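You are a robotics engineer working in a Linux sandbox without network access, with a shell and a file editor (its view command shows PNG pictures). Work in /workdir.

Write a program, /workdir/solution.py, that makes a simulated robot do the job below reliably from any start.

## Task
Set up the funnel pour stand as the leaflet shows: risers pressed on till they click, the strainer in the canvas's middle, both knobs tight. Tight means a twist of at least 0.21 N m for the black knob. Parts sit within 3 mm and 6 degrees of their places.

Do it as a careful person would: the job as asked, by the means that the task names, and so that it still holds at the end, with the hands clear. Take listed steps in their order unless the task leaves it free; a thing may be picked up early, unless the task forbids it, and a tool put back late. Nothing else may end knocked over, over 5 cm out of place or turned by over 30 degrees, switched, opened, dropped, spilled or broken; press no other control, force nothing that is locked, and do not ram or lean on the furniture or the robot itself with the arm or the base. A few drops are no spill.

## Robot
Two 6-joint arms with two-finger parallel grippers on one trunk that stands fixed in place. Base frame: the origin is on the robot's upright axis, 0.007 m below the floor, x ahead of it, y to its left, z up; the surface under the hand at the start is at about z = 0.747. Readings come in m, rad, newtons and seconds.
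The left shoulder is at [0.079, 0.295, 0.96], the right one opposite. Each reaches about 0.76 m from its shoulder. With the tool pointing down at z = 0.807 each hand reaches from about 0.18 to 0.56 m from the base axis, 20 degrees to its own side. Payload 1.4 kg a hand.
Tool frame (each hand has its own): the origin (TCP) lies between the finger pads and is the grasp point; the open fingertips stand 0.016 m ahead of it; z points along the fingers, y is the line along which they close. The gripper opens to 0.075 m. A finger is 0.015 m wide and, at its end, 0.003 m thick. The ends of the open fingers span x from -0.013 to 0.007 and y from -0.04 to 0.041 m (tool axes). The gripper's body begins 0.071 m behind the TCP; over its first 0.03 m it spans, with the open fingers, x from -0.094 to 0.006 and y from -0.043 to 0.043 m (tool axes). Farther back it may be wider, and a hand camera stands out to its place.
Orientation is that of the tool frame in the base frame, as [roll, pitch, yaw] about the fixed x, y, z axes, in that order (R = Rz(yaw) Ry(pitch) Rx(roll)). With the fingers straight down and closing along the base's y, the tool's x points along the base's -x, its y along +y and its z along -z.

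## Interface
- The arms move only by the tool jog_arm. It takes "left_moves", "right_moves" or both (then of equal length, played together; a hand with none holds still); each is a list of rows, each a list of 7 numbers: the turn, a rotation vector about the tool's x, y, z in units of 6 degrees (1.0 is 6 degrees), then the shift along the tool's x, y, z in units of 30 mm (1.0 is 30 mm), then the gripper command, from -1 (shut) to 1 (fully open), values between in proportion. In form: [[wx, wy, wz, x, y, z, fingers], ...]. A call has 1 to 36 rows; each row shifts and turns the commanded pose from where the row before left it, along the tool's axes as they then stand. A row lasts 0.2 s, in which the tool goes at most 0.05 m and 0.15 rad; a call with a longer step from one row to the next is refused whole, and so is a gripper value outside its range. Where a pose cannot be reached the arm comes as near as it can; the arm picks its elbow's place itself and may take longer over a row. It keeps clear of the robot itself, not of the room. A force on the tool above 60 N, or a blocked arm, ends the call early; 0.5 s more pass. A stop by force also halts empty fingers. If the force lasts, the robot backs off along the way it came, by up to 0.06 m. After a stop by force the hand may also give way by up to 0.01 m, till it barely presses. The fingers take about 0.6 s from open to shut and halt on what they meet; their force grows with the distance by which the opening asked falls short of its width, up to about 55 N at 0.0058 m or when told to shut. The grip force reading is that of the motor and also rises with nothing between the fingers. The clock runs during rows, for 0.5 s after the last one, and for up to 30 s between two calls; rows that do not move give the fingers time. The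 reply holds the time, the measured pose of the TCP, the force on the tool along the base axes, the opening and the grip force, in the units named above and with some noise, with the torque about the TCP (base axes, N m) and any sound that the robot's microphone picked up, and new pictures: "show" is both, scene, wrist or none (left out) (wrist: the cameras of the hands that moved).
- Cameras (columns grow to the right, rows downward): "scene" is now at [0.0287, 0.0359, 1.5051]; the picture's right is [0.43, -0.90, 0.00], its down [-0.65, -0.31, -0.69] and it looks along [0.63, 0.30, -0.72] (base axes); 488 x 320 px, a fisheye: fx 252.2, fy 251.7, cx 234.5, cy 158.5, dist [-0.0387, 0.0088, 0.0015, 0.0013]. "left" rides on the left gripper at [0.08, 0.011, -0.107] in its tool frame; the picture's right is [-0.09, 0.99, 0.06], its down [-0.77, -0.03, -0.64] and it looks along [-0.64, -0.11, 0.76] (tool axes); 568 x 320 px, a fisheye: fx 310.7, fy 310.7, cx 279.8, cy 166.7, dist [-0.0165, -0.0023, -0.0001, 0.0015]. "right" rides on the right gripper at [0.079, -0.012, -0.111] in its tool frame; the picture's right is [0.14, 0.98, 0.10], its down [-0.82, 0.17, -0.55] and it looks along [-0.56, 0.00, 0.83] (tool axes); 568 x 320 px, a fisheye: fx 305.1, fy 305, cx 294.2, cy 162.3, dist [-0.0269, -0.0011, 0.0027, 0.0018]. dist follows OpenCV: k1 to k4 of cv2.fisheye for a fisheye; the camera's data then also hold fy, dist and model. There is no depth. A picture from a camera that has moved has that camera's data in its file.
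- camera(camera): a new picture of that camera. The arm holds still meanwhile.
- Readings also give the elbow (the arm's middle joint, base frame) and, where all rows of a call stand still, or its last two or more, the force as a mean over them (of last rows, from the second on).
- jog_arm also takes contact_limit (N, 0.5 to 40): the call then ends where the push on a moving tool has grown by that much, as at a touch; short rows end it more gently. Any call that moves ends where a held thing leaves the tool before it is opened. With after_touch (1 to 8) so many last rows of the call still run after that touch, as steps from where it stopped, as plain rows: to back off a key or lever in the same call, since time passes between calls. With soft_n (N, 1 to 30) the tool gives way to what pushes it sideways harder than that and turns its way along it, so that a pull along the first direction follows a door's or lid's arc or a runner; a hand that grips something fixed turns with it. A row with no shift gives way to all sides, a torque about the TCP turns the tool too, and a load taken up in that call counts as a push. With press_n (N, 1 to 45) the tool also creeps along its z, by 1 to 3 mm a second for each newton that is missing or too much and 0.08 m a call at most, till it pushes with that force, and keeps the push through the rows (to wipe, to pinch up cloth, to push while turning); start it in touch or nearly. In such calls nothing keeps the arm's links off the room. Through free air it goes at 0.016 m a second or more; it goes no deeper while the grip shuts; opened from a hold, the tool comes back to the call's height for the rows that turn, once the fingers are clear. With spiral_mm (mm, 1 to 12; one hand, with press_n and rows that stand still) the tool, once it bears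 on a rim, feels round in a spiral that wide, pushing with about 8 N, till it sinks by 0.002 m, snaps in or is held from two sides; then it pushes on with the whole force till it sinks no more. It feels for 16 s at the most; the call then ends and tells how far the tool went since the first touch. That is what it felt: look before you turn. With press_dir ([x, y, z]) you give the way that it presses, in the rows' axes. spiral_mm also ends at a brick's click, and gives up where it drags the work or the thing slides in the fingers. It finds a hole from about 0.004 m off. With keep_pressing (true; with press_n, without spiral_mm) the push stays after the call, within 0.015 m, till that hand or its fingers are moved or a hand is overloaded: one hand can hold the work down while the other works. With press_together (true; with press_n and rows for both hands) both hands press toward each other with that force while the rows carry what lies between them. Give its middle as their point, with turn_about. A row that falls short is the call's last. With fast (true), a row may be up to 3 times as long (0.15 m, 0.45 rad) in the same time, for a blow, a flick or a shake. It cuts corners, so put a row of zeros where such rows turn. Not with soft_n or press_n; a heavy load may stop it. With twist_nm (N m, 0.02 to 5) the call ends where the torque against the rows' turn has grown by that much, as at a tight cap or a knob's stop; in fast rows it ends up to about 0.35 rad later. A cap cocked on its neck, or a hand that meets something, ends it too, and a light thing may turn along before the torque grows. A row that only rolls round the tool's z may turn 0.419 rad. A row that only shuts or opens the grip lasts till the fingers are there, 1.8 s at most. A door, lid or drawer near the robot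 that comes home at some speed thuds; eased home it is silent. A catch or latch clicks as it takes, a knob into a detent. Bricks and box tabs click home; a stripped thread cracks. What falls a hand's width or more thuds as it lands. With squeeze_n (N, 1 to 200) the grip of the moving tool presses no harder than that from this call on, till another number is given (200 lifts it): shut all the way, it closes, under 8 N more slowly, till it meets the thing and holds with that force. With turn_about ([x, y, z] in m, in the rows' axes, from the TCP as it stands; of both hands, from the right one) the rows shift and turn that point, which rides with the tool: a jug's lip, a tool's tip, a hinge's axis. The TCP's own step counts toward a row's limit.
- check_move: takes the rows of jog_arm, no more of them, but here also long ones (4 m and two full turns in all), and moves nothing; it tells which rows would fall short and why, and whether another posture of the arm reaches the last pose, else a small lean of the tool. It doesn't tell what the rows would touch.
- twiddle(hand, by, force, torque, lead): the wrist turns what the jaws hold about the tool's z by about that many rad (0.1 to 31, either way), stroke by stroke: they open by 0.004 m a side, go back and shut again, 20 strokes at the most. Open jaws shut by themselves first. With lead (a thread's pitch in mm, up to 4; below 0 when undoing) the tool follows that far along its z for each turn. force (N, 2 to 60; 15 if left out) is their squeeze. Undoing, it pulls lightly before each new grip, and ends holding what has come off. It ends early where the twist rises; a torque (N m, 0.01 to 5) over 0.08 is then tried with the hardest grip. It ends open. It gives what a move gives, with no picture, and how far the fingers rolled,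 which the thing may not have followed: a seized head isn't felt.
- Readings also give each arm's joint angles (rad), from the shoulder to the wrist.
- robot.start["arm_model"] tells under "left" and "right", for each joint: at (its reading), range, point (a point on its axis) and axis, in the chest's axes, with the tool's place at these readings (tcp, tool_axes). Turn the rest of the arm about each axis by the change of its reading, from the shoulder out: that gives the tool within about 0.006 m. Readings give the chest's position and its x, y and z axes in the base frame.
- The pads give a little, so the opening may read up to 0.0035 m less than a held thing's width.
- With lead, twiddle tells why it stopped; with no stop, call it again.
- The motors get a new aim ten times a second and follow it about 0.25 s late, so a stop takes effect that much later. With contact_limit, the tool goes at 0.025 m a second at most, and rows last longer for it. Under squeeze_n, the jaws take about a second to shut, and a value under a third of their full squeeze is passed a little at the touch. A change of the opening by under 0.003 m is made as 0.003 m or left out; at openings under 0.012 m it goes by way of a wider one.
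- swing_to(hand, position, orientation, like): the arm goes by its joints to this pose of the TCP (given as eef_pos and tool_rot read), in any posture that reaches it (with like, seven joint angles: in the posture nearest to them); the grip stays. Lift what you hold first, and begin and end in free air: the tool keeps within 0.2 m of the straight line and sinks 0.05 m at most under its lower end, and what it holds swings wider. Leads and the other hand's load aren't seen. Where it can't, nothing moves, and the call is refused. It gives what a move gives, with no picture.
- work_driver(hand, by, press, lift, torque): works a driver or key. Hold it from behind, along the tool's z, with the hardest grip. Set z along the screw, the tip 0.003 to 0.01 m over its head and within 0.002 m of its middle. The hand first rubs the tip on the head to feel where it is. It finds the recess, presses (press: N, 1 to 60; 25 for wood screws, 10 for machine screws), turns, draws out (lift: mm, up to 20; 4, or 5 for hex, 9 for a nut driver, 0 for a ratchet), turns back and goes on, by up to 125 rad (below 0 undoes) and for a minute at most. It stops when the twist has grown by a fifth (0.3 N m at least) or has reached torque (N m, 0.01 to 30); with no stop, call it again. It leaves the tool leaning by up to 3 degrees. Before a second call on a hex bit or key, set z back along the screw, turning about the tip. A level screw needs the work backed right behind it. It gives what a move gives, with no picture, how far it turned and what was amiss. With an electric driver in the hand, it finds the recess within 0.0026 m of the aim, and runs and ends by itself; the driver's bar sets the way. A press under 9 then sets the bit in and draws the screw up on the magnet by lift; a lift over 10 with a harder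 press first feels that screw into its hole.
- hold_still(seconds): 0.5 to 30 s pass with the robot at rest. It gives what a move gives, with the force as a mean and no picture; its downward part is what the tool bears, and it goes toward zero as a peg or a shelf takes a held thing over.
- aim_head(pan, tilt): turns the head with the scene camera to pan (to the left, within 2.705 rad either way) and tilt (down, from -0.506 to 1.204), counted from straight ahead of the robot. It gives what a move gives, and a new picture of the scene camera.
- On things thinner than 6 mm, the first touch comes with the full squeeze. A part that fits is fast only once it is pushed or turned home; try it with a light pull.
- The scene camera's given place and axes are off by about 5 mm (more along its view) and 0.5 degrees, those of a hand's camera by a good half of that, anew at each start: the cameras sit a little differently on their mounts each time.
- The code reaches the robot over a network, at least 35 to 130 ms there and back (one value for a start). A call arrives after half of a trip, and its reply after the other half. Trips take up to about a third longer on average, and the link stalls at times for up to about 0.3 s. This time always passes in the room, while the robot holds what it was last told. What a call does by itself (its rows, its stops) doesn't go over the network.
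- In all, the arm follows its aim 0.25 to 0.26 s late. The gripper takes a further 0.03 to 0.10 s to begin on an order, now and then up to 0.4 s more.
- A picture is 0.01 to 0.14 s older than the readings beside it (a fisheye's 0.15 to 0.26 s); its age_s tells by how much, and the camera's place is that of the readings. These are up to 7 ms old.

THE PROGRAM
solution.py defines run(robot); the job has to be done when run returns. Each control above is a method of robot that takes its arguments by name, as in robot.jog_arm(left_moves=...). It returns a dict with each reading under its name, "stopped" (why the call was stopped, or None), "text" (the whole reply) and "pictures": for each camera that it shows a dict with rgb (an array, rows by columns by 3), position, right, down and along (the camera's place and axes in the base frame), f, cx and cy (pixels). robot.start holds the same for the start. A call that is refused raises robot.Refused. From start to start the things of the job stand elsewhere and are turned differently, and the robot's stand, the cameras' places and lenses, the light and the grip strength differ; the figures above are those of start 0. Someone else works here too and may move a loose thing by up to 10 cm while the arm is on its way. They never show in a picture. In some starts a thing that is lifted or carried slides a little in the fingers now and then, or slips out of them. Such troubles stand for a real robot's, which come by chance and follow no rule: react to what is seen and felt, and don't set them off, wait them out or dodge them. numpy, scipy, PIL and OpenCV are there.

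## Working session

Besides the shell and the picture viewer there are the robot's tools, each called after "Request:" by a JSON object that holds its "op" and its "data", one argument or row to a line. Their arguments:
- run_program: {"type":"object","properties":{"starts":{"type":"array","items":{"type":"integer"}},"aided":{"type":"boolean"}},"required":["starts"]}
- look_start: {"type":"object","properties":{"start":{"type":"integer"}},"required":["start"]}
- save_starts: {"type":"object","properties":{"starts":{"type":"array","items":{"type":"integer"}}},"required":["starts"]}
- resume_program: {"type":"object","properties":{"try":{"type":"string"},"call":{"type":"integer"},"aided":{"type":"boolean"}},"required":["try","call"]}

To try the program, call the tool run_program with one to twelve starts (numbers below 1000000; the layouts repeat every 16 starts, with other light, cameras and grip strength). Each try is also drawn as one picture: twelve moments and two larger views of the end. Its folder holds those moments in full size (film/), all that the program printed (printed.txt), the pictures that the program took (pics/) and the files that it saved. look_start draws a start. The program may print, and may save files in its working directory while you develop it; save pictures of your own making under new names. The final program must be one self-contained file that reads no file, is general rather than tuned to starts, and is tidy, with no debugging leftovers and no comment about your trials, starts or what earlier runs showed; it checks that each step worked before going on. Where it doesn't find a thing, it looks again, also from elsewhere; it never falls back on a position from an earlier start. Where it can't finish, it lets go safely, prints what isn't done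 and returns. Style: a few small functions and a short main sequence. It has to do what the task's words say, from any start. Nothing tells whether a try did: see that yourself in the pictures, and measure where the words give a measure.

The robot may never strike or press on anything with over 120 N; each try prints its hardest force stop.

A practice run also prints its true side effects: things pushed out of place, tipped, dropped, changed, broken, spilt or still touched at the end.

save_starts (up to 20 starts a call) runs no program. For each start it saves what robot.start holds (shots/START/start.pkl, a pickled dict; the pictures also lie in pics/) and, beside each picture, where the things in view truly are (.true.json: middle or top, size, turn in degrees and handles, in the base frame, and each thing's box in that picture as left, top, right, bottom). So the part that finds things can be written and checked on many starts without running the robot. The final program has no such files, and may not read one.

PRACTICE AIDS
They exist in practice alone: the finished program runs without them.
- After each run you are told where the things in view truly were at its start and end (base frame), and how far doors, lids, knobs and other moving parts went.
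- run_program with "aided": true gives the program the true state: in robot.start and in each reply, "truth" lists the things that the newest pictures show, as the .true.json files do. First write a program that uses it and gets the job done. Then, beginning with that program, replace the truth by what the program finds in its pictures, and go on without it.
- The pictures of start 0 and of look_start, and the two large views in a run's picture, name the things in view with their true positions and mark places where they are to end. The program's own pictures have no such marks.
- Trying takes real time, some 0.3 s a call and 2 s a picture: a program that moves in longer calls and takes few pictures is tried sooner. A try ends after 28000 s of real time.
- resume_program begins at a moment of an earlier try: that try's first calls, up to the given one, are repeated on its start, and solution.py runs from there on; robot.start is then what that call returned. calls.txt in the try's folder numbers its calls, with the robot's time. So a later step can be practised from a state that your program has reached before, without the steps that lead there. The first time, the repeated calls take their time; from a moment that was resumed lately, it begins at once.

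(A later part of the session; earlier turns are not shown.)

```bash
cd /workdir && cat src/c_models.py src/d_arm.py
```

```text
# ---------------------------------------------------------------- the robot's shape and joints

FINGER_OUTLINE = np.array([(6.0, 23.1, -63), (8.2, 22.3, -52.7), (7.6, 6.35, -12.9), (7.4, 1.8, 13.4),
                           (5.5, 0.05, 16.85), (-7.15, -0.45, 13.3), (-41.7, 1.2, -27.4)])
FINGER_TIP = np.array([(7, 0, 16), (7, 2, 16), (-7, 0, 15), (-7, 2, 15), (7, 2, -65), (7, 14, -65), (-74, 2, -65)])
FINGER_ROOT = np.array([(7.5, 1, -12), (7.5, 6, -12), (8, 23, -53), (8, 23, -70), (8, 3, -70), (-40, 3, -70)])
FINGERS = {side: Shape([piece * [1, side, 1] for piece in (FINGER_TIP, FINGER_ROOT)]) for side in (1, -1)}
SLIDE = Shape([box((-94, -18), 58, (-90, -60)), box((-20, 8), (-60, 0), (-80, -61))])
LINKS = [Shape([box((-100, -20), 40, (-30, 270))], step=1000), Shape([box((-80, 36), 38, (-36, 110))], step=1000),
         Shape([box((-80, -8), 36, (-200, -80)), box((0, 100), 30, (-136, -95))], step=1000)]

# Balls (x, y, z, radius) that fill the moving parts, for keeping clear of things.
FINGER_BALLS = MM * np.array([(5, 1, 14, 2), (-5, 1, 13, 2), (3.5, 1, 4, 3.5), (-11, 1, 4, 3.5), (2, 2, -8, 5),
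                              (-10, 2, -8, 5), (-20, 2, -8, 5), (0, 5, -22, 7), (-16, 4, -22, 6), (-31, 3, -22, 6),
                              (-2, 8, -38, 10), (-24, 7, -38, 9), (-44, 4, -38, 8), (-4, 12, -56, 12),
                              (-30, 11, -56, 11), (-58, 9, -56, 10), (-84, 6, -66, 10)])
HAND_BALLS = MM * np.array([(x, y, -80, 15) for x in (-79, -44, -9) for y in (-31, 0, 31)]
                           + [(x, y, -70, 10) for x in (-84, -56, -28, -2) for y in (-49, 49)]
                           + [(-44, 0, z, 31) for z in (-110, -140, -170)]
                           + [(20, 0, -105, 14), (50, 0, -110, 14), (84, -12, -118, 16), (84, 12, -118, 16)])
WRIST_BALLS = MM * np.array([(0, 0, 0, 36), (-20, 0, 40, 34), (-45, 0, 74, 34)])
FOREARM_BALLS = MM * np.array([(-60, 0, z, 33) for z in (60, 110, 160, 205)])
TRUNK = Shape([box(172, 430, (700, 856))] + [lathe((85, 850), (85, 990), x=60, y=y, sides=12) for y in (-300, 300)], step=1000)

JOINT_LOW = np.array([-2.583, -1.535, 0.3, -1.535, 0.035, -2.059])
JOINT_HIGH = np.array([3.019, 2.059, 3.054, 1.535, 3.106, 2.059])
UPRIGHT, DOWN = np.eye(4), turn(np.pi * Y)


def hand_blockers(tool, width):
    return [(SLIDE, tool)] + [(FINGERS[side], tool @ shift(side * width / 2 * Y)) for side in FINGERS]


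def finger_outline(width):
    return Shape([], [((FINGER_OUTLINE + width / MM / 2 * Y) * [1, side, 1], X) for side in (1, -1)], step=2)


def links(side, q):
    """The poses of forearm, wrist and tool at joint angles q, for the right (side 1) or left (-1) arm."""
    q = np.moveaxis(q, -1, 0)
    shoulder = shift(0.06, -0.3 * side, 0.96) @ spin(Z, side * q[0]) @ shift(0.02 * X) @ spin(Y, q[1])
    forearm = shoulder @ shift(0.264 * Z) @ spin(Y, q[2])
    wrist = forearm @ shift(-0.06, 0, 0.245) @ spin(Y, q[3])
    roll = wrist @ shift(0.074 * Z) @ spin(X, side * (q[4] - np.pi / 2)) @ spin(Z, side * q[5])
    return forearm, wrist, roll @ shift(0.044, 0, 0.1663)


def joint_angles(side, tool):
    """The inverse of links. A pose out of reach gives an elbow angle below its limit."""
    R = tool[..., :3, :3]
    x, y, z = np.moveaxis(tool[..., :3, 3] - R @ [0.044, 0, 0.1663] - [0.06, -0.3 * side, 0.96], -1, 0)
    heading = np.arctan2(y, x)
    R = spin(Z, -heading)[..., :3, :3] @ R
    pitch = np.arctan2(R[..., 0, 2], R[..., 2, 2]) % (2 * np.pi)
    yaw, roll = -np.arcsin(R[..., 1, 2].clip(-1, 1)), np.arctan2(R[..., 1, 0], R[..., 1, 1])
    out, up = np.hypot(x, y) - 0.02 - 0.074 * np.sin(pitch), z - 0.074 * np.cos(pitch)
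    upper, fore = 0.264, np.hypot(0.06, 0.245)
    bend = np.arccos(((out ** 2 + up ** 2 - upper ** 2 - fore ** 2) / (2 * upper * fore)).clip(-1, 1))
    shoulder = np.arctan2(out, up) - np.arctan2(fore * np.sin(bend), upper + fore * np.cos(bend))
    elbow = bend + np.arctan2(0.06, 0.245)
    return np.stack([side * heading, shoulder, elbow, pitch - shoulder - elbow, np.pi / 2 + side * yaw, side * roll], -1)


def strain(q):
    """A cost that grows as joints near their limits."""
    room = np.minimum(q - JOINT_LOW, JOINT_HIGH - q)
    return np.where(room.min(axis=-1) > 0.05, np.maximum([0.25, 0.25, 0.7, 0.25, 0.25, 0.25] - room, 0) ** 2 @ [40, 40, 14, 40, 40, 40], np.inf)


# ---------------------------------------------------------------- the kit

def grips(points, tilts, depth, leans=(0,)):
    """Tool poses in a part's frame that close along its y on a point, depth ahead of the TCP."""
    return np.array([shift(np.array(point) * MM) @ spin(X, lean * DEG) @ spin(Y, tilt * DEG) @ DOWN @ shift(-depth * MM * Z)
                     for point in points for lean in leans for tilt in tilts])


def lying(tilt, height, middle):
    """A resting pose: the part's axis tilted, with the point at `middle` along it at `height`."""
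    return shift(height * MM * Z) @ spin(Y, tilt * DEG) @ shift(-middle * MM * Z)


class Kind:
    """What is known of a sort of thing. `sides` counts its equal turns about its own z."""

    def __init__(self, shape, sides, rests=(UPRIGHT,), grips=None, squeeze=200):
        self.shape, self.sides, self.grips, self.squeeze = shape, sides, grips, squeeze
        self.spare, self.weight, self.foot = 0.016, 0.0, np.zeros(3)
        self.play = np.array([2 * MM, 0.7 * MM, 2 * MM, 0.015, 0.06, 0.015])
        self.spins = self.turns = spin(Z, np.arange(sides) * 2 * np.pi / sides)
        self.rests, self.steady, self.drops = rests, rests[:1], self.spins
        self.body = self.detail = shape

    def width(self, grips):
        return np.ptp(apply(inv(grips), self.shape.corners)[..., 1], axis=-1)


ROUND = 24
PAN_FLOOR, POST_LENGTH, SPAN, PEG = 8.5, 126.0, 125.0, 42.0
PAN_FITTINGS = ([box((s * SPAN - 17, s * SPAN + 17), 17, (PAN_FLOOR, 34)) for s in (-1, 1)]
                + [lathe((4.05, PAN_FLOOR), (4.05, 18.2), x=a * PEG, y=b * PEG, sides=12) for a in (-1, 1) for b in (-1, 1)]
                + [box(60, (-95.4, -90.3), (11.6, 20))])
SOCKET_MOUTHS = [hole(14.55, 34, x=s * SPAN, sides=4) for s in (-1, 1)]
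PAN_RIM = np.vstack([lathe((10, 0), (12, 17), (11, 19), x=a * 142.3, y=b * 82.8, sides=16) for a in (-1, 1) for b in (-1, 1)])
PAN_DETAIL = Shape(PAN_FITTINGS, SOCKET_MOUTHS, step=3)
PAN_BODY = Shape([*PAN_FITTINGS, box(155, 95, (0, PAN_FLOOR))]
                 + [box(*span, (0, 20)) * [s, s, 1] for s in (-1, 1) for span in ((155, (89, 95)), ((149, 155), 95))])
PAN = Kind(Shape(PAN_FITTINGS, SOCKET_MOUTHS, [PAN_RIM], step=8), 1)
STAND = Kind(Shape([box(100, 30, (0, 4)), box(100, 22, (4, 36))], [hole(10, 36, x=x) for x in (-70, 0, 70)], step=8, bold=2), 2)
LEAFLET = Kind(Shape([np.array([(x, y, z) for y in (-210, 210) for x, z in ((-67, 0), (67, 265), (67, 0))], float)], step=12), 1)
REST = Kind(Shape([box(45, 45, (0, 50))], step=6), 4)
TRESTLE = Kind(Shape([box(84, 6, (0, 14))] + [box((x - 6, x + 6), 30, (0, 14)) for x in (-90, 90)], step=8), 2)

RISER = Kind(Shape([lathe((15, 0), (15, 30)), lathe((6.7, 30), (6.7, 36.5), (3.8, 39))], [hole(4.5, 0, -Z)]), ROUND,
             [lying(90, 15, 19.5), UPRIGHT], np.concatenate([grips([(0, 0, 18)], np.arange(-135, 136, 7.5), 7),
                                                   shift(19.5 * MM * Z) @ spin(X, [-np.pi / 2, np.pi / 2]) @ shift(-8 * MM * Z)]))
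KNOB = Kind(Shape([lathe((16.2, 4), (16.2, 16), sides=8), lathe((9, 0), (9, 4))], [hole(4.1, 16), hole(4.1, 0, -Z)]), 8,
            [UPRIGHT], grips([(0, 0, 11.5)], np.arange(-67.5, 46, 7.5), 9.5), 25)
STRAINER = Kind(Shape([lathe((18.6, 0), (25.8, 24.5))]), ROUND,
                [UPRIGHT], grips([(0, 0, 24)], np.arange(-60, 46, 7.5), 5), 7)
FUNNEL = Kind(Shape([lathe((3.8, 0), (8.9, 16), (8.9, 25)), lathe((12.4, 25), (12.4, 27), (23, 51), (23, 66))]), ROUND,
              [UPRIGHT, lying(71, 14.3, 33), lying(180, 33, 33)], grips([(0, 0, 58)], np.arange(-120, 121, 7.5), 4), 12)
POST = Kind(Shape([box(9.6, 9.6, (0, POST_LENGTH)), lathe((3.7, POST_LENGTH), (3.7, 140), (2.6, 142), sides=12)], step=6), 4,
            [lying(90, 10, 71)], grips([(0, 0, 65), (0, 0, 90), (0, 0, 112)], np.arange(-130, 131, 5), 10.5))
BRIDGE = Kind(Shape([box(145, 17.8, (0, 10))], [hole(4.5, 10, x=x) for x in (-SPAN, SPAN)]
                    + [hole(9.6, 10, x=x) for x in (-56, 0, 56)], step=8, bold=3), 2,
              [shift(14 * MM * Z)], grips([(-66, 0, 6)], np.arange(-45, 46, 7.5), 11, (0, -10, 10)))
CANVAS_EDGE = [shift(x * MM, y * MM, 8.5 * MM) @ spin(Z, heading * DEG) @ spin(Y, np.pi / 2) @ spin(Z, roll * DEG)
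               for x, y in ((-65, -12), (-65, 0), (-65, 12)) for heading in range(-30, 31, 15) for roll in (-90, 90)]
CANVAS = Kind(Shape([box(75, 75, (0, 17))], step=8), 4, [shift(36 * MM * Z)], np.array(CANVAS_EDGE), 30)
CANVAS.spins = np.array([side @ shift(-0.075, 0, -0.005) @ spin(Y, dip * DEG) @ shift(0.075, 0, 0.029)
                         for side in CANVAS.spins for dip in (15, 20, 25, 30)])
CANVAS.spare, BRIDGE.foot = 0.06, -SPAN * MM * X
RISER.drops = np.array([side @ shift(abs(tilt) * 0.25 * MM * Z) @ spin(Y, tilt * DEG)
                        for side in RISER.spins for tilt in (0, -15, 15, -22.5, 22.5)])
PAN.body, PAN.detail = PAN_BODY, PAN_DETAIL
POST.weight, BRIDGE.weight, CANVAS.weight = 1.2, 0.6, 0.6
POST.play *= [0.4, 0.5, 0.4, 0.5, 0.1, 0.5]
RISER.steady, FUNNEL.steady, BRIDGE.steady, CANVAS.steady = RISER.rests, FUNNEL.rests[1:2], [], []

# Colours: the lowest and highest redness, yellowness and brightness against the table.
WHITE, BLACK = ((-0.1, -0.1, -0.5), (0.16, 0.24, 2)), ((-0.1, -0.15, -3), (0.16, 0.2, -0.5))
YELLOW, WOOD = ((0.05, 1.0, -0.6), (0.4, 4, 2)), ((0.1, 0.2, -1.0), (0.6, 1.4, 0.5))
PINK, PURPLE = ((0.45, -0.2, -0.5), (1.1, 0.3, 1)), ((0.6, -1.2, -3), (2.0, -0.15, -0.2))
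TEAL = (-2.5, -1.2, -3), (-0.5, -0.1, 0.2)
KIT = [("leaflet", LEAFLET, WHITE), ("drip pan", PAN, WHITE), ("canvas", CANVAS, WHITE), ("bridge", BRIDGE, WOOD),
       ("funnel stand", STAND, WOOD), ("strainer", STRAINER, PINK), ("purple funnel", FUNNEL, PURPLE),
       ("teal funnel", FUNNEL, TEAL), *[("riser", RISER, YELLOW)] * 4, *[("post", POST, WHITE)] * 2,
       ("white funnel", FUNNEL, WHITE), *[("knob", KNOB, BLACK)] * 2]


# ---------------------------------------------------------------- the arms

OPEN = 0.075
FRICTION = np.array([6.5, 6, 7, 9, 11, 11]) / 1000  # rad by which a joint's command leads before it moves
LOAD_FRICTION, DROOP = np.array([(0, 46, 32, 60, 60, 0), (0, 10, 27, 0, 0, 0)]) / 1000  # the same, per metre of gravity's lever
PLAY = np.array([3.5, 1.8, 0.6, 1.6, 2.2, 2]) / 1000  # rad by which a motor leads its link
STIFFNESS = np.array([80, 80, 80, 10, 10, 10])  # N m per rad of lead
FINENESS = np.array([10, 10, 10, 1, 1, 1])  # of the tool's readings, against those of the joints
NEAR = np.array([0.8 * MM, 0.8 * MM, 2.2 * MM, 0.025, 0.025, 0.012])  # how far off the tool counts as there
RAISE = np.array([0, -0.1, 0, 0.1, 0, 0])
OUTLOOKS = np.array([spin(Z, heading * DEG) @ spin(X, lean * DEG) @ spin(Y, tilt * DEG) @ DOWN
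                     for heading in range(0, 360, 15) for tilt in range(-30, 46, 15) for lean in range(-60, 61, 20)])


class Trouble(Exception):
    """A step didn't work; the part's job starts over from a fresh look."""


class Arm:
    """One arm. Joint angles q are as its motors read them; tool poses are where the tool truly is."""

    def __init__(self, robot, name, bench):
        self.robot, self.name, self.bench = robot, name, bench
        self.side = 1 if name == "right" else -1
        self.error, self.aim = np.zeros(9), np.zeros(6)
        self.note(robot.start)
        self.aim, self.opening, self.held, self.hold = self.motors, OPEN, None, None
        self.parked = joint_angles(self.side, shift(0.16, -0.54 * self.side, 1.0) @ spin(Z, -1.1 * self.side) @ DOWN)
        self.mount = self.given_mount = inv(self.reading) @ View(robot.start["pictures"][name]).pose

    def note(self, reply):
        self.reply, self.width = reply, reply[self.name + "_gripper_width"]
        roll, pitch, yaw = reply[self.name + "_tool_rot"]
        self.reading = shift(reply[self.name + "_eef_pos"]) @ spin(Z, yaw) @ spin(Y, pitch) @ spin(X, roll)
        coarse = np.delete(reply[self.name + "_joint angles"], 2)
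        slope = self.levers(coarse, (0, 0, 0)) * FINENESS
        self.motors = coarse + np.linalg.solve(slope @ slope.T + np.eye(6), slope @ (gap(links(self.side, coarse)[2], self.reading) * FINENESS))
        self.q = self.motors - PLAY * np.tanh(2 * (self.aim - self.motors) / (FRICTION + LOAD_FRICTION * abs(self.levers(self.motors)[:, 2])))

    def frames(self, q):
        return [shift(self.error[6:]) @ link for link in links(self.side, q + self.error[:6])]

    def joints(self, tool):
        return joint_angles(self.side, shift(-self.error[6:]) @ tool) - self.error[:6]

    @property
    def tool(self):
        return self.frames(self.q)[2]

    def levers(self, q, point=(-0.044, 0, -0.12)):
        """How a point in the tool's frame (by default the hand's middle) shifts and turns with each joint."""
        *moved, still = links(self.side, q + 1e-5 * np.eye(7, 6))[2] @ shift(point)
        return np.array([gap(still, pose) for pose in moved]) / 1e-5

    def drag(self, q):
        """The leads that the joints need against friction and against gravity."""
        lever = self.levers(q)[:, 2]
        load = self.held.kind.weight * self.levers(q, apply(self.hold, self.held.kind.shape.centre))[:, 2] if self.held else 0
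        return FRICTION + LOAD_FRICTION * abs(lever), DROOP * lever + load / STIFFNESS

    def room(self, q, opening, reach, ignore=None, load=np.zeros((0, 4))):
        """The clearance, up to reach, and the radius of each of the arm's balls at joint angles q."""
        forearm, wrist, tool = self.frames(q)
        half = np.multiply.outer(opening, shift(Y / 2) - np.eye(4))
        groups = ((tool, HAND_BALLS), (tool + tool @ half, FINGER_BALLS), (tool - tool @ half, FINGER_BALLS * [1, -1, 1, 1]),
                  (wrist, WRIST_BALLS), (forearm, FOREARM_BALLS), (tool, load))
        centres = np.concatenate([apply(pose, balls[:, :3]) for pose, balls in groups], axis=1)
        radii = np.concatenate([balls[:, 3] for _, balls in groups])
        return np.minimum(self.bench.distance(centres, radii + reach, ignore), centres[..., 2] - self.bench.table) - radii, radii

    def effort(self, tools, opening, ignore=None):
        """A cost for each tool pose; infinite where it is out of reach or in something's way."""
        q = self.joints(tools)
        cost = strain(q)
        fine = np.isfinite(cost)
        if fine.any():
            room, radii = self.room(q[fine], np.broadcast_to(opening, cost.shape)[fine], 0.02, ignore)
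            tight = np.maximum(1 - room / np.minimum(2 * MM + 1.2 * radii, 0.02), 0)
            cost[fine] += np.where(tight.max(axis=1) < 0.96, 4 * tight.max(axis=1) ** 3 + 0.5 * (tight ** 2).sum(axis=1), np.inf)
        return cost

    def jog(self, aims, **options):
        """Sends the commanded pose through these joint angles, one row each."""
        poses = links(self.side, np.array([self.aim, *aims]))[2]
        rows = [np.r_[rotvec(step) / (6 * DEG), step[:3, 3] / 0.03, 2 * self.opening / OPEN - 1].tolist()
                for step in inv(poses[:-1]) @ poses[1:]]
        self.aim = aims[-1]
        for first in range(0, len(rows), 36):
            self.note(self.robot.jog_arm(**{self.name + "_moves": rows[first:first + 36]}, show="none", **options))
            if self.reply["stopped"]:
                why = self.reply["stopped"]
                self.relax()
                raise Trouble(why)
        if "out of reach" in self.reply["text"]:
            self.relax()
        return self.reply

    def relax(self):
        """Puts the commanded pose where the tool is."""
        self.aim = self.motors
        self.note(self.robot.swing_to(hand=self.name, position=self.reading[:3, 3].tolist(), like=np.insert(self.q, 2, 0).tolist(),
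                                      orientation=Rotation.from_matrix(self.reading[:3, :3]).as_euler("xyz").tolist()))

    def follow(self, path, pace=0.035, **options):
        """Moves through joint angles, at pace metres a row, with each joint's command leading by its friction and load."""
        aims, here = [self.aim], self.q
        friction, sag = self.drag(here)
        lead = (self.aim - here - sag).clip(-friction - 0.035, friction + 0.035) / friction
        for goal in path:
            sense = np.sign(goal - here) * (abs(goal - here) > 0.0012)
            lead += sense * np.maximum(1 - sense * lead, 0) * np.where(sense * lead > 0.5, 0.4, 1)
            lead[2] *= 1 if sense[2] else 0.5
            for q in np.linspace(here, goal, 2 + int(abs(goal - here).max() / 0.05)):
                friction, sag = self.drag(q)
                aims.append(q + lead * friction + sag)
            here = goal
        aims = np.array(aims)
        poses = links(self.side, aims)[2]
        steps = np.array([gap(a, b) for a, b in zip(poses, poses[1:])])
        along = np.r_[0, np.cumsum(np.maximum(norm(steps[:, :3], axis=1) / pace, norm(steps[:, 3:], axis=1) / min(0.13, 10 * pace)) + 1e-9)]
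        marks = along[-1] - np.r_[np.arange(1.0, along[-1])[::-1], 0.4, 0.1, 0, 0]
        return self.jog(np.column_stack([np.interp(marks, along, joint) for joint in aims.T]), **options)

    def move(self, tool, pace=0.02, **options):
        """Moves the tool in a straight line."""
        step = gap(self.tool, tool)
        parts = np.linspace(0, 1, 2 + int(norm(step[:3]) / 0.03 + norm(step[3:]) / 0.2))[1:]
        return self.follow([self.joints(nudged(self.tool, step * part)) for part in parts], pace, **options)

    def travel(self, goal):
        """Goes to joint angles by a low way that keeps well clear of everything."""
        load = np.zeros((0, 4))
        if self.held:
            points = self.held.kind.shape.points
            load = np.insert(apply(self.hold, points[::1 + len(points) // 60]), 3, 2 * MM, axis=1)
        least, best = np.inf, None
        for up, down in sorted(itertools.product((0, 1, 2, 3, 5, 7), repeat=2), key=sum):
            if 0.02 * (up + down) < least:
                vias = [(q + k * RAISE).clip(JOINT_LOW + 0.04, JOINT_HIGH - 0.04) for q, k in ((self.q, up), (goal, down)) if k]
                path = [self.q, *vias, goal]
                q = np.vstack([np.linspace(a, b, 2 + int(abs(b - a).max() / 0.03))[1:] for a, b in zip(path, path[1:])])
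                room = self.room(q, max(self.width, self.opening), 0.05, self.held, load)[0].min(axis=1)
                cost = 0.02 * (up + down) + np.exp(-room[:-1] / 0.007).sum()
                least, best = min((least, best), (cost, path[1:]), key=lambda way: way[0])
                ROOM[id(best)] = ROOM.get(id(best), (up, down, room.min()))
        if least > 1.5: log("TIGHT", least, ROOM[id(best)])
        ROOM.clear()
        self.follow(best)

    def trim(self, tool, near=NEAR):
        """A small move. The big joints go in jerks, so the wrist stands in for them where it can. Tells whether the tool was there already."""
        point = apply(self.hold, self.held.kind.foot) if self.held else 0.01 * Z
        miss, slope = gap(self.tool @ shift(point), tool @ shift(point)) / near, self.levers(self.q, point) / near
        if abs(miss).max() < 1:
            return True
        for used in (0, 0, 0), (0, 1, 0), (1, 0, 0), (1, 1, 0):
            weighted = slope * np.r_[used, 1, 1, 1][:, None] * [3, 3, 1, 1, 1, 1]
            step = np.linalg.lstsq(weighted.T, miss * [3, 3, 1, 1, 1, 1], rcond=1e-4)[0]
            if abs(miss - step @ slope).max() < 0.9 and abs(step).max() < 0.08:
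                self.follow([self.q + step], 0.02)
                break
        else:
            used = (1, 1, 1)
            self.move(tool)
        log("    trim", used, miss * near * 1000, gap(self.tool @ shift(point), tool @ shift(point))[:3] * 1000, (self.aim - self.q - self.drag(self.q)[1]) / self.drag(self.q)[0])
        return False

    def settle(self, tool, near=NEAR):
        return any(self.trim(tool, near) for _ in range(9))

    def touch(self, tool, below):
        """Lowers the tool toward a pose, and so far below it, till it bears on something. Returns its height over the pose."""
        for _ in range(40):
            height = self.tool[2, 3] - tool[2, 3]
            friction, sag = self.drag(self.q)
            if height < -below or (self.aim - self.q - sag - 1.7 * friction)[1] > 0.01:
                break
            self.trim(shift((height - 4 * MM) * Z) @ tool, NEAR * [1, 1, 0.5, 2, 2, 2])
        return height

    def push(self, base, force):
        """Pushes the held part with a force, from joint angles base."""
        aim = base + self.levers(base, self.hold[:3, 3])[:, :3] @ force / STIFFNESS
        return self.jog([*np.linspace(self.aim, aim, 2 + int(abs(aim - self.aim).max() / 0.03))[1:], aim])

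    def grip(self, opening, squeeze=200):
        self.opening = min(opening, OPEN)
        self.jog([self.aim], squeeze_n=squeeze)

    def look(self):
        """A picture from the hand's camera; it also tells how a held part sits in the fingers."""
        view = View(self.robot.camera(camera=self.name)["pictures"][self.name])
        if self.held and self.held.kind is not CANVAS:
            kind, view.pose, view.blockers = self.held.kind, self.mount, hand_blockers(np.eye(4), self.width)
            hold, score = track(view, kind.shape, self.hold, kind.play, 20)
            if score < 0.5:
                slid, better = track(view, kind.shape, self.hold, kind.play, 20, (0, 0, 0.007, 0, 0.15, 0))
                hold = slid if better > score + 0.08 else hold
            log("hold", score, gap(self.hold, hold) * 1000)
            self.hold, self.held.pose = hold, self.tool @ hold
        view.pose, view.blockers = self.tool @ self.mount, hand_blockers(self.tool, self.width)
        return view

    def outlooks(self, point, distance):
        """Joint angles from which the camera sees a point beyond the fingertips, with a cost for each."""
        sight = unit(0.03 * Z - self.mount[:3, 3])
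        tools = np.concatenate([shift(point) @ OUTLOOKS @ shift(-self.mount[:3, 3] - far * distance * sight) for far in (1, 1.3, 1.7)])
        q = self.joints(tools)
        cost = np.repeat([0, 0.8, 2], len(OUTLOOKS)) + 4 * (1 + tools[:, 2, :3] @ sight) + 0.15 * abs(q - self.q).max(axis=1)
        best = np.argsort(cost + strain(q))[:300]
        cost = cost[best] + self.effort(shift(-0.02 * Z) @ tools[best], OPEN) / 2 + strain(q[best]) / 2
        order = np.argsort(cost)[:np.isfinite(cost).sum()]
        return q[best][order], cost[order]
```

```bash
cd /workdir && cat src/e_bench.py src/f_plan.py
```

```text
# ---------------------------------------------------------------- the bench

FOUND, SURE = 0.32, 0.45  # the lowest scores that count as a sighting, and as a sure one
FLOORS = {PAN: PAN_FLOOR * MM, CANVAS: 17 * MM}


class Thing:
    def __init__(self, name, kind, colour):
        self.name, self.kind, self.colour = name, kind, colour
        self.pose, self.seen, self.placed, self.perched = None, False, False, False

    @property
    def centre(self):
        return apply(self.pose, self.kind.shape.centre)


class Bench:
    """The table, what is on it and the two arms that work there."""

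    def __init__(self, robot):
        self.robot, self.table, self.top, self.head_error = robot, 0.74, None, np.eye(4)
        self.things = [Thing(*entry) for entry in KIT]
        self.pan, = self.named("drip pan")
        self.arms = [Arm(robot, name, self) for name in ("right", "left")]

    @property
    def holder(self):
        return next((arm for arm in self.arms if arm.held), None)

    def named(self, name):
        return [thing for thing in self.things if thing.name == name]

    def obstacles(self, *ignored):
        return [(t.kind.body, t.pose) for t in self.things if t not in ignored and t.pose is not None]

    def cover(self, *ignored):
        return self.obstacles(*ignored, *self.named("support"))

    def distance(self, points, reach, ignore=None):
        """How far points lie from the nearest thing, up to reach."""
        room = np.full(points.shape[:-1], reach)
        x, y, z = np.ascontiguousarray(np.moveaxis(points, -1, 0))
        for shape, pose in [(TRUNK, UPRIGHT), *self.obstacles(ignore)]:
            centre, half = apply(pose, shape.centre), abs(pose[:3, :3]) @ shape.half
            near = (abs(x - centre[0]) - half[0] < room) & (abs(y - centre[1]) - half[1] < room) & (z - centre[2] - half[2] < room)
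            room[near] = np.minimum(room[near], shape.distance(apply(inv(pose), points[near])))
        return room

    def move(self, thing, pose):
        """Notes a thing's new pose; the pan and what is placed on it go together."""
        if thing.placed:
            step = pose @ inv(thing.pose)
            for other in self.things:
                other.pose = step @ other.pose if other.placed else other.pose
        thing.pose = pose

    def level(self, point):
        """The height of what lies under a point: the table, the pan's floor or the canvas on its risers."""
        floors = [t.pose[2, 3] + FLOORS[t.kind] for t in self.things if t.placed and t.kind in FLOORS
                  and (abs(apply(inv(t.pose), point)[:2]) < t.kind.shape.half[:2]).all()]
        return max(floors, default=self.table)

    def search(self, view, thing, middle, span):
        view.others = self.cover(thing)
        level = self.table if max(span) > 0.15 else self.level(middle)
        score, pose = search(view, thing, np.r_[middle[:2], level], span)
        if pose is not None:
            pose = stud_first(view, thing, pose)
            pose[2, 3] += max(level - thing.kind.shape.bottom(pose), 0)
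        return score, pose

    def use(self, arm):
        """Gets every other arm out of the way."""
        for other in self.arms:
            if other is not arm and abs(other.q - other.parked).max() > 0.2:
                other.travel(other.parked)
        return arm

    def look_down(self, y):
        """The head's picture of the table around a line straight ahead, y to the left."""
        view = View(self.robot.aim_head(pan=1.8 * y, tilt=1.0)["pictures"]["scene"])
        view.pose, view.blockers = self.head_error @ view.pose, [(TRUNK, shift(-0.012 * X))]
        for arm in self.arms:
            view.blockers += hand_blockers(arm.tool, arm.width) + list(zip(LINKS, arm.frames(arm.q)))
        return view

    def look_at(self, point, distance, choice=0):
        """A hand's picture of a point; each choice looks from another side."""
        options = [(cost + 2 * (abs(arm.q - arm.parked).max() < 0.2), arm, q)
                   for arm in self.arms for q, cost in zip(*arm.outlooks(point, distance))]
        if not options:
            raise Trouble("no hand can look there")
        for _ in range(choice + 1):
            _, arm, q = min(options, key=lambda option: option[0])
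            options = [option for option in options if option[1] is not arm or norm(option[2] - q) > 1.0] or options
        arm.opening = arm.opening if arm.held else OPEN
        self.use(arm).travel(q)
        return arm.look()


def survey(bench, things):
    """Finds things with the head's camera."""
    bench.use(None)
    views = {y: bench.look_down(y) for y in (0.25, -0.25)}
    for thing in things:
        x, depth = (0.78, 0.15) if thing.kind is LEAFLET else (0.49, 0.32)
        found = [(*bench.search(view, thing, (x, y), (depth, 0.32)), view) for y, view in views.items()]
        score, pose, view = max(found, key=lambda entry: entry[0])
        if thing is bench.pan:
            stripe = np.linspace((-0.05, -0.093, 0.018), (0.05, -0.093, 0.018), 9)
            pose = max(pose, pose @ spin(Z, np.pi), key=lambda p: tint(view.sample(view.rgb, view.project(apply(p, stripe))))[:, 0].mean())
        bench.move(thing, pose)
        log("survey", thing.name, score, thing.centre, thing.pose[:3, 2])
    return views


def review(bench, view, thing):
    """Brings the poses of a thing's loose neighbours up to date."""
    for other in bench.things:
        if other.colour and other.pose is not None and not other.placed and other is not thing:
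            if other.kind.body.distance(apply(inv(other.pose), thing.centre[None]))[0] < 0.1 + thing.kind.shape.radius / 2:
                if other.kind is LEAFLET:
                    view.others = bench.cover(other)
                    pose, score = track(view, LEAFLET.shape, other.pose, RESTING[:5] + [0.02], 20, (0.015, 0.015, 0, 0, 0, 0))
                elif view.shows(other.centre[None]).all():
                    score, pose = bench.search(view, other, other.centre, [0.06 if other.kind is FUNNEL else 0.025] * 2)
                else:
                    continue
                log("  review", other.name, score, pose is not None and (apply(pose, other.kind.shape.centre) - other.centre) * 1000)
                if score > FOUND + 0.05:
                    other.pose, other.seen = pose, True


def hunt(bench, thing):
    """Looks the table over with the hands' cameras, and takes what is most like the thing."""
    last = bench.pan.centre if thing.pose is None else thing.centre
    spots = [bench.pan.centre + (x, y, 0) for x in (-0.17, 0.07) for y in (-0.42, -0.22, 0, 0.28)]
    best = 0.0
    for spot in sorted(spots, key=lambda spot: norm(spot - last)):
        score, pose = bench.search(bench.look_at(spot, 0.32), thing, spot, (0.17, 0.17))
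        log("hunt", thing.name, spot, score, pose is not None and pose[:3, 3])
        if score > best:
            best, thing.pose = max((best, thing.pose), (score - 0.05 * (norm(pose[:3, 3] - last) > 0.15), pose), key=lambda found: found[0])
        if best > SURE:
            break


def locate(bench, thing, rounds=3):
    """Finds a loose thing from close by; where it is gone, looks for it all over. Tells whether it is found."""
    for attempt in range(rounds):
        if attempt or thing.pose is None:
            hunt(bench, thing)
        for choice in range(3):
            before = thing.centre
            view = bench.look_at(before, 0.2 + 0.6 * thing.kind.shape.radius, choice)
            review(bench, view, thing)
            score, pose = bench.search(view, thing, before, (0.025, 0.025))
            if score < SURE:
                score, pose = max((score, pose), bench.search(view, thing, before, (0.12, 0.12)), key=lambda found: found[0])
            log("locate", thing.name, score, pose is not None and ((apply(pose, thing.kind.shape.centre) - before) * 1000, pose[:3, 2]))
            if score > FOUND:
                thing.pose = pose
                if norm(thing.centre - before) < 0.035 and (score > SURE - 0.03 * choice or attempt):
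                    return True
            elif choice:
                break
    thing.pose = None
    return False


def sight_pan(bench, view):
    guess, slack = bench.pan.pose, [0.02] * 3 + [0.1] * 3
    rough = max((fit([view], PAN.shape, move @ guess, slack, widths=(8, 5, 2.5, 1.3))
                 for move in slide(view, PAN.shape, guess, 44, 3)), key=lambda found: found[1])
    return fit([view], PAN_DETAIL, rough[0], slack, widths=(3, 2, 1.3))


def calibrate(bench):
    """Finds each arm's joint errors, its camera's seat and the pan's pose from pictures of the pan."""
    first, sightings = bench.pan.pose, []
    spread = np.r_[0.008, 0.008, 0.008, 0.01, np.tile([0.015, 0.015, 0.012, 0.05, 0.03, 0.06, 0.007, 0.007, 0.007], 2)]

    def misfit(x):
        values = x * spread
        bench.pan.pose = nudged(first, np.r_[values[:3], 0, 0, values[3]])
        bench.arms[0].error, bench.arms[1].error = values[4:13], values[13:]
        return np.concatenate([x] + [weight @ gap(arm.frames(q)[2] @ arm.mount @ seen, bench.pan.pose) for arm, q, seen, weight in sightings])

    x = np.zeros(len(spread))
    for arm in bench.arms:
        choices, cost = bench.use(arm).outlooks(bench.pan.centre, 0.29)
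        apart, views = np.full(len(choices), 2.0), []
        while len(views) < 8 and sum(s[0] is arm for s in sightings) < 5:
            goal = choices[np.argmax(apart - 0.3 * cost)]
            apart = np.minimum(apart, norm(choices - goal, axis=1))
            arm.travel(goal)
            view = arm.look()
            pose, score, info = sight_pan(bench, view)
            if score > 0.45:
                noise = 4 * inv(info + np.eye(6)) + np.diag([0.8 * MM] * 3 + [0.3 * DEG] * 3) ** 2
                sightings.append((arm, arm.q, inv(view.pose) @ pose, np.linalg.cholesky(inv(noise)).T))
            log("sight", arm.name, score, gap(pose, bench.pan.pose) * 1000)
            view.pose, view.blockers = arm.given_mount, []
            views.append(view)
            seat = fit(views, finger_outline(OPEN), np.eye(4), [0.003] * 3 + [0.004] * 3, widths=(12, 8, 5, 2.5, 1.3))[0]
            arm.mount = inv(seat) @ arm.given_mount
            x = least_squares(misfit, x).x
            misfit(x)
            bench.table = bench.pan.pose[2, 3]
        if sum(s[0] is arm for s in sightings) < 3:
            return False
    log("calibrated", x, misfit(x)[len(x):].std(), bench.pan.pose[:3, 3])
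    return True


def take_stock(bench):
    """Finds everything, and ties arms and cameras to the pan, which has to lie still meanwhile."""
    for _ in range(4):
        for thing in bench.things:
            thing.pose = None
        survey(bench, bench.things)
        seen = bench.pan.pose
        if calibrate(bench):
            known = bench.pan.pose
            survey(bench, [bench.pan])
            if norm(gap(seen, bench.pan.pose)[:2]) < 0.012:
                break
    else:
        raise Trouble("the hands' cameras don't find the drip pan")
    bench.head_error = shift(gap(seen, known)[:3])
    for thing in bench.things:
        thing.pose = bench.head_error @ thing.pose
        thing.pose[2, 3] = bench.table + min(thing.kind.rests, key=lambda rest: abs(rest[2, 2] - thing.pose[2, 2]))[2, 3]
    bench.pan.pose, bench.pan.seen, bench.pan.placed = known, True, True
    for thing in bench.things:
        if not thing.seen and thing.kind.grips is not None:
            locate(bench, thing, 2)
    for name, kind in ("canvas", REST), ("bridge", TRESTLE):
        part, = bench.named(name)
        if part.pose is None:
            raise Trouble("the %s isn't to be found" % name)
        bench.things.append(Thing("support", kind, None))
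        bench.things[-1].pose = part.pose @ inv(part.kind.rests[0])
    sides = ConvexHull([t.centre[:2] for t in bench.things if t.pose is not None]).equations
    spots = np.mgrid[0.2:0.7:0.02, -0.6:0.6:0.02, 1:2].reshape(3, -1).T
    spots = spots[(spots @ sides.T).max(axis=1) < 0] * [1, 1, bench.table]
    bench.top = spots[BRIDGE.shape.distance(apply(inv(part.pose), spots)) > 0.045, :2]


# ---------------------------------------------------------------- choosing how to hold and pass a part

BACK, LIFT = 0.04, 0.04
PASS_COST = 6.0
STROKE = np.pi / 2  # by which a hand goes round a knob


def handholds(arm, thing, poses, turns, grips, upright=2.0, swing=0.0):
    """For each pose of a thing and each grip: the lowest cost over the thing's turns, and that tool pose."""
    tools = poses[:, None, None] @ turns[:, None] @ grips
    cost = upright * (1 + tools[..., 2, 2]) + 8 * tools[..., 2, 1] ** 2 + 40 * (1 - turns[:, None, 2, 2])
    cost[(tools[..., 2, 2] > 0.01) | (tools[..., 2, :] @ [-0.04, 0, -0.08, 1] < arm.bench.table + 0.03)] = np.inf
    opening = np.broadcast_to(np.minimum(thing.kind.width(grips) + thing.kind.spare, OPEN), cost.shape)
    swung = [poses[:, None, None] @ (turns @ spin(Z, -part * swing))[:, None] @ grips for part in (0.5, 1.1) if swing]
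    for moved in tools, tools @ shift(-BACK * Z), shift(LIFT * Z) @ tools, *swung:
        fine = np.isfinite(cost)
        cost[fine] += arm.effort(moved[fine], opening[fine], thing) * (1 if moved is tools else 0.4)
    best = cost.argmin(axis=1)
    return cost.min(axis=1), np.take_along_axis(tools, best[:, None, :, None, None], axis=1)[:, 0]


def blindness(kind, grips):
    """A cost for grips with which the hand's camera doesn't see the part's foot."""
    x, _, z = (apply(inv(grips), kind.foot[None])[:, 0] - [0.08, 0, -0.11]).T
    beyond = np.maximum(abs(np.arctan2(-x, z) - 35 * DEG) - 15 * DEG, 0)
    return np.where(beyond < 12 * DEG, 50 * beyond ** 2, np.inf)


def awkwardness(bench, thing):
    if thing.pose is None:
        return np.inf
    return min(handholds(arm, thing, thing.pose[None], thing.kind.spins, thing.kind.grips)[0].min() for arm in bench.arms)


def free_spots(bench, thing):
    """Resting poses for a thing on clear parts of the table, well apart."""
    spots = np.insert(bench.top, 2, bench.table + 0.01, axis=1)
    room = bench.distance(spots, thing.kind.shape.radius + 0.05, thing) - thing.kind.shape.radius
    worth = np.where(room > 0.012, room - 0.1 * abs(spots[:, 0] - 0.4) - 0.03 * abs(spots[:, 1]), -np.inf)
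    chosen = []
    while len(chosen) < 12 and np.isfinite(worth.max()):
        chosen.append(spots[worth.argmax()] - 0.01 * Z)
        worth[norm(spots - chosen[-1], axis=1) < 0.07] = -np.inf
    ways = [spin(Z, yaw * DEG) @ rest for rest in thing.kind.steady for yaw in range(0, 30 if rest is UPRIGHT else 360, 30)]
    return np.array([shift(spot) @ way for spot in chosen for way in ways])


def plan(bench, thing, goal):
    """The first leg of the easiest way to the goal: arm, grip, the tool's pose for it, the thing's next pose and whether that is the goal."""
    def both(poses, turns, **options):
        return [np.stack(x, axis=1) for x in zip(*(handholds(arm, thing, poses, turns, grips, **options) for arm in bench.arms))]

    kind, holder = thing.kind, bench.holder
    grips = np.array([*kind.grips, inv(holder.hold)]) if holder else kind.grips
    (take,), (grasps,) = both(thing.pose[None], kind.spins)
    if holder:
        take[:], take[bench.arms.index(holder), -1] = np.inf, 0
    put, tools = both(goal[None], kind.spins, upright=60.0 if kind is RISER else 2.0, swing=STROKE * (kind is KNOB))
    put += blindness(kind, grips)
    spots = free_spots(bench, thing)
    if (take + put).min() > take.min() + put.min() + PASS_COST and len(spots):
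        retake, (drop, drop_tools) = both(spots, kind.spins)[0], both(spots, kind.drops)
        retake[..., len(kind.grips):] = np.inf
        tools = np.concatenate([tools, drop_tools])
        for _ in range(3):
            onward = (retake + put.min(axis=0)).min(axis=(1, 2), keepdims=True)
            put = np.concatenate([put[:1], drop + onward + PASS_COST])
    spot, arm, grip = np.unravel_index((take + put).argmin(), put.shape)
    log("plan", thing.name, "take", take.min(axis=1), "put", put[0].min(axis=1), "total", (take + put).min(), "spot", spot, "arm", arm, "grip", grip,
        take[arm, grip], grasps[arm, grip][:3, 2], tools[spot, arm, grip][:3, 2], tools[spot, arm, grip][:3, 3])
    if not np.isfinite((take + put).min()):
        raise Trouble("no hand can bring the %s to its place" % thing.name)
    return bench.arms[arm], grips[grip], grasps[arm, grip], tools[spot, arm, grip] @ inv(grips[grip]), spot == 0
```

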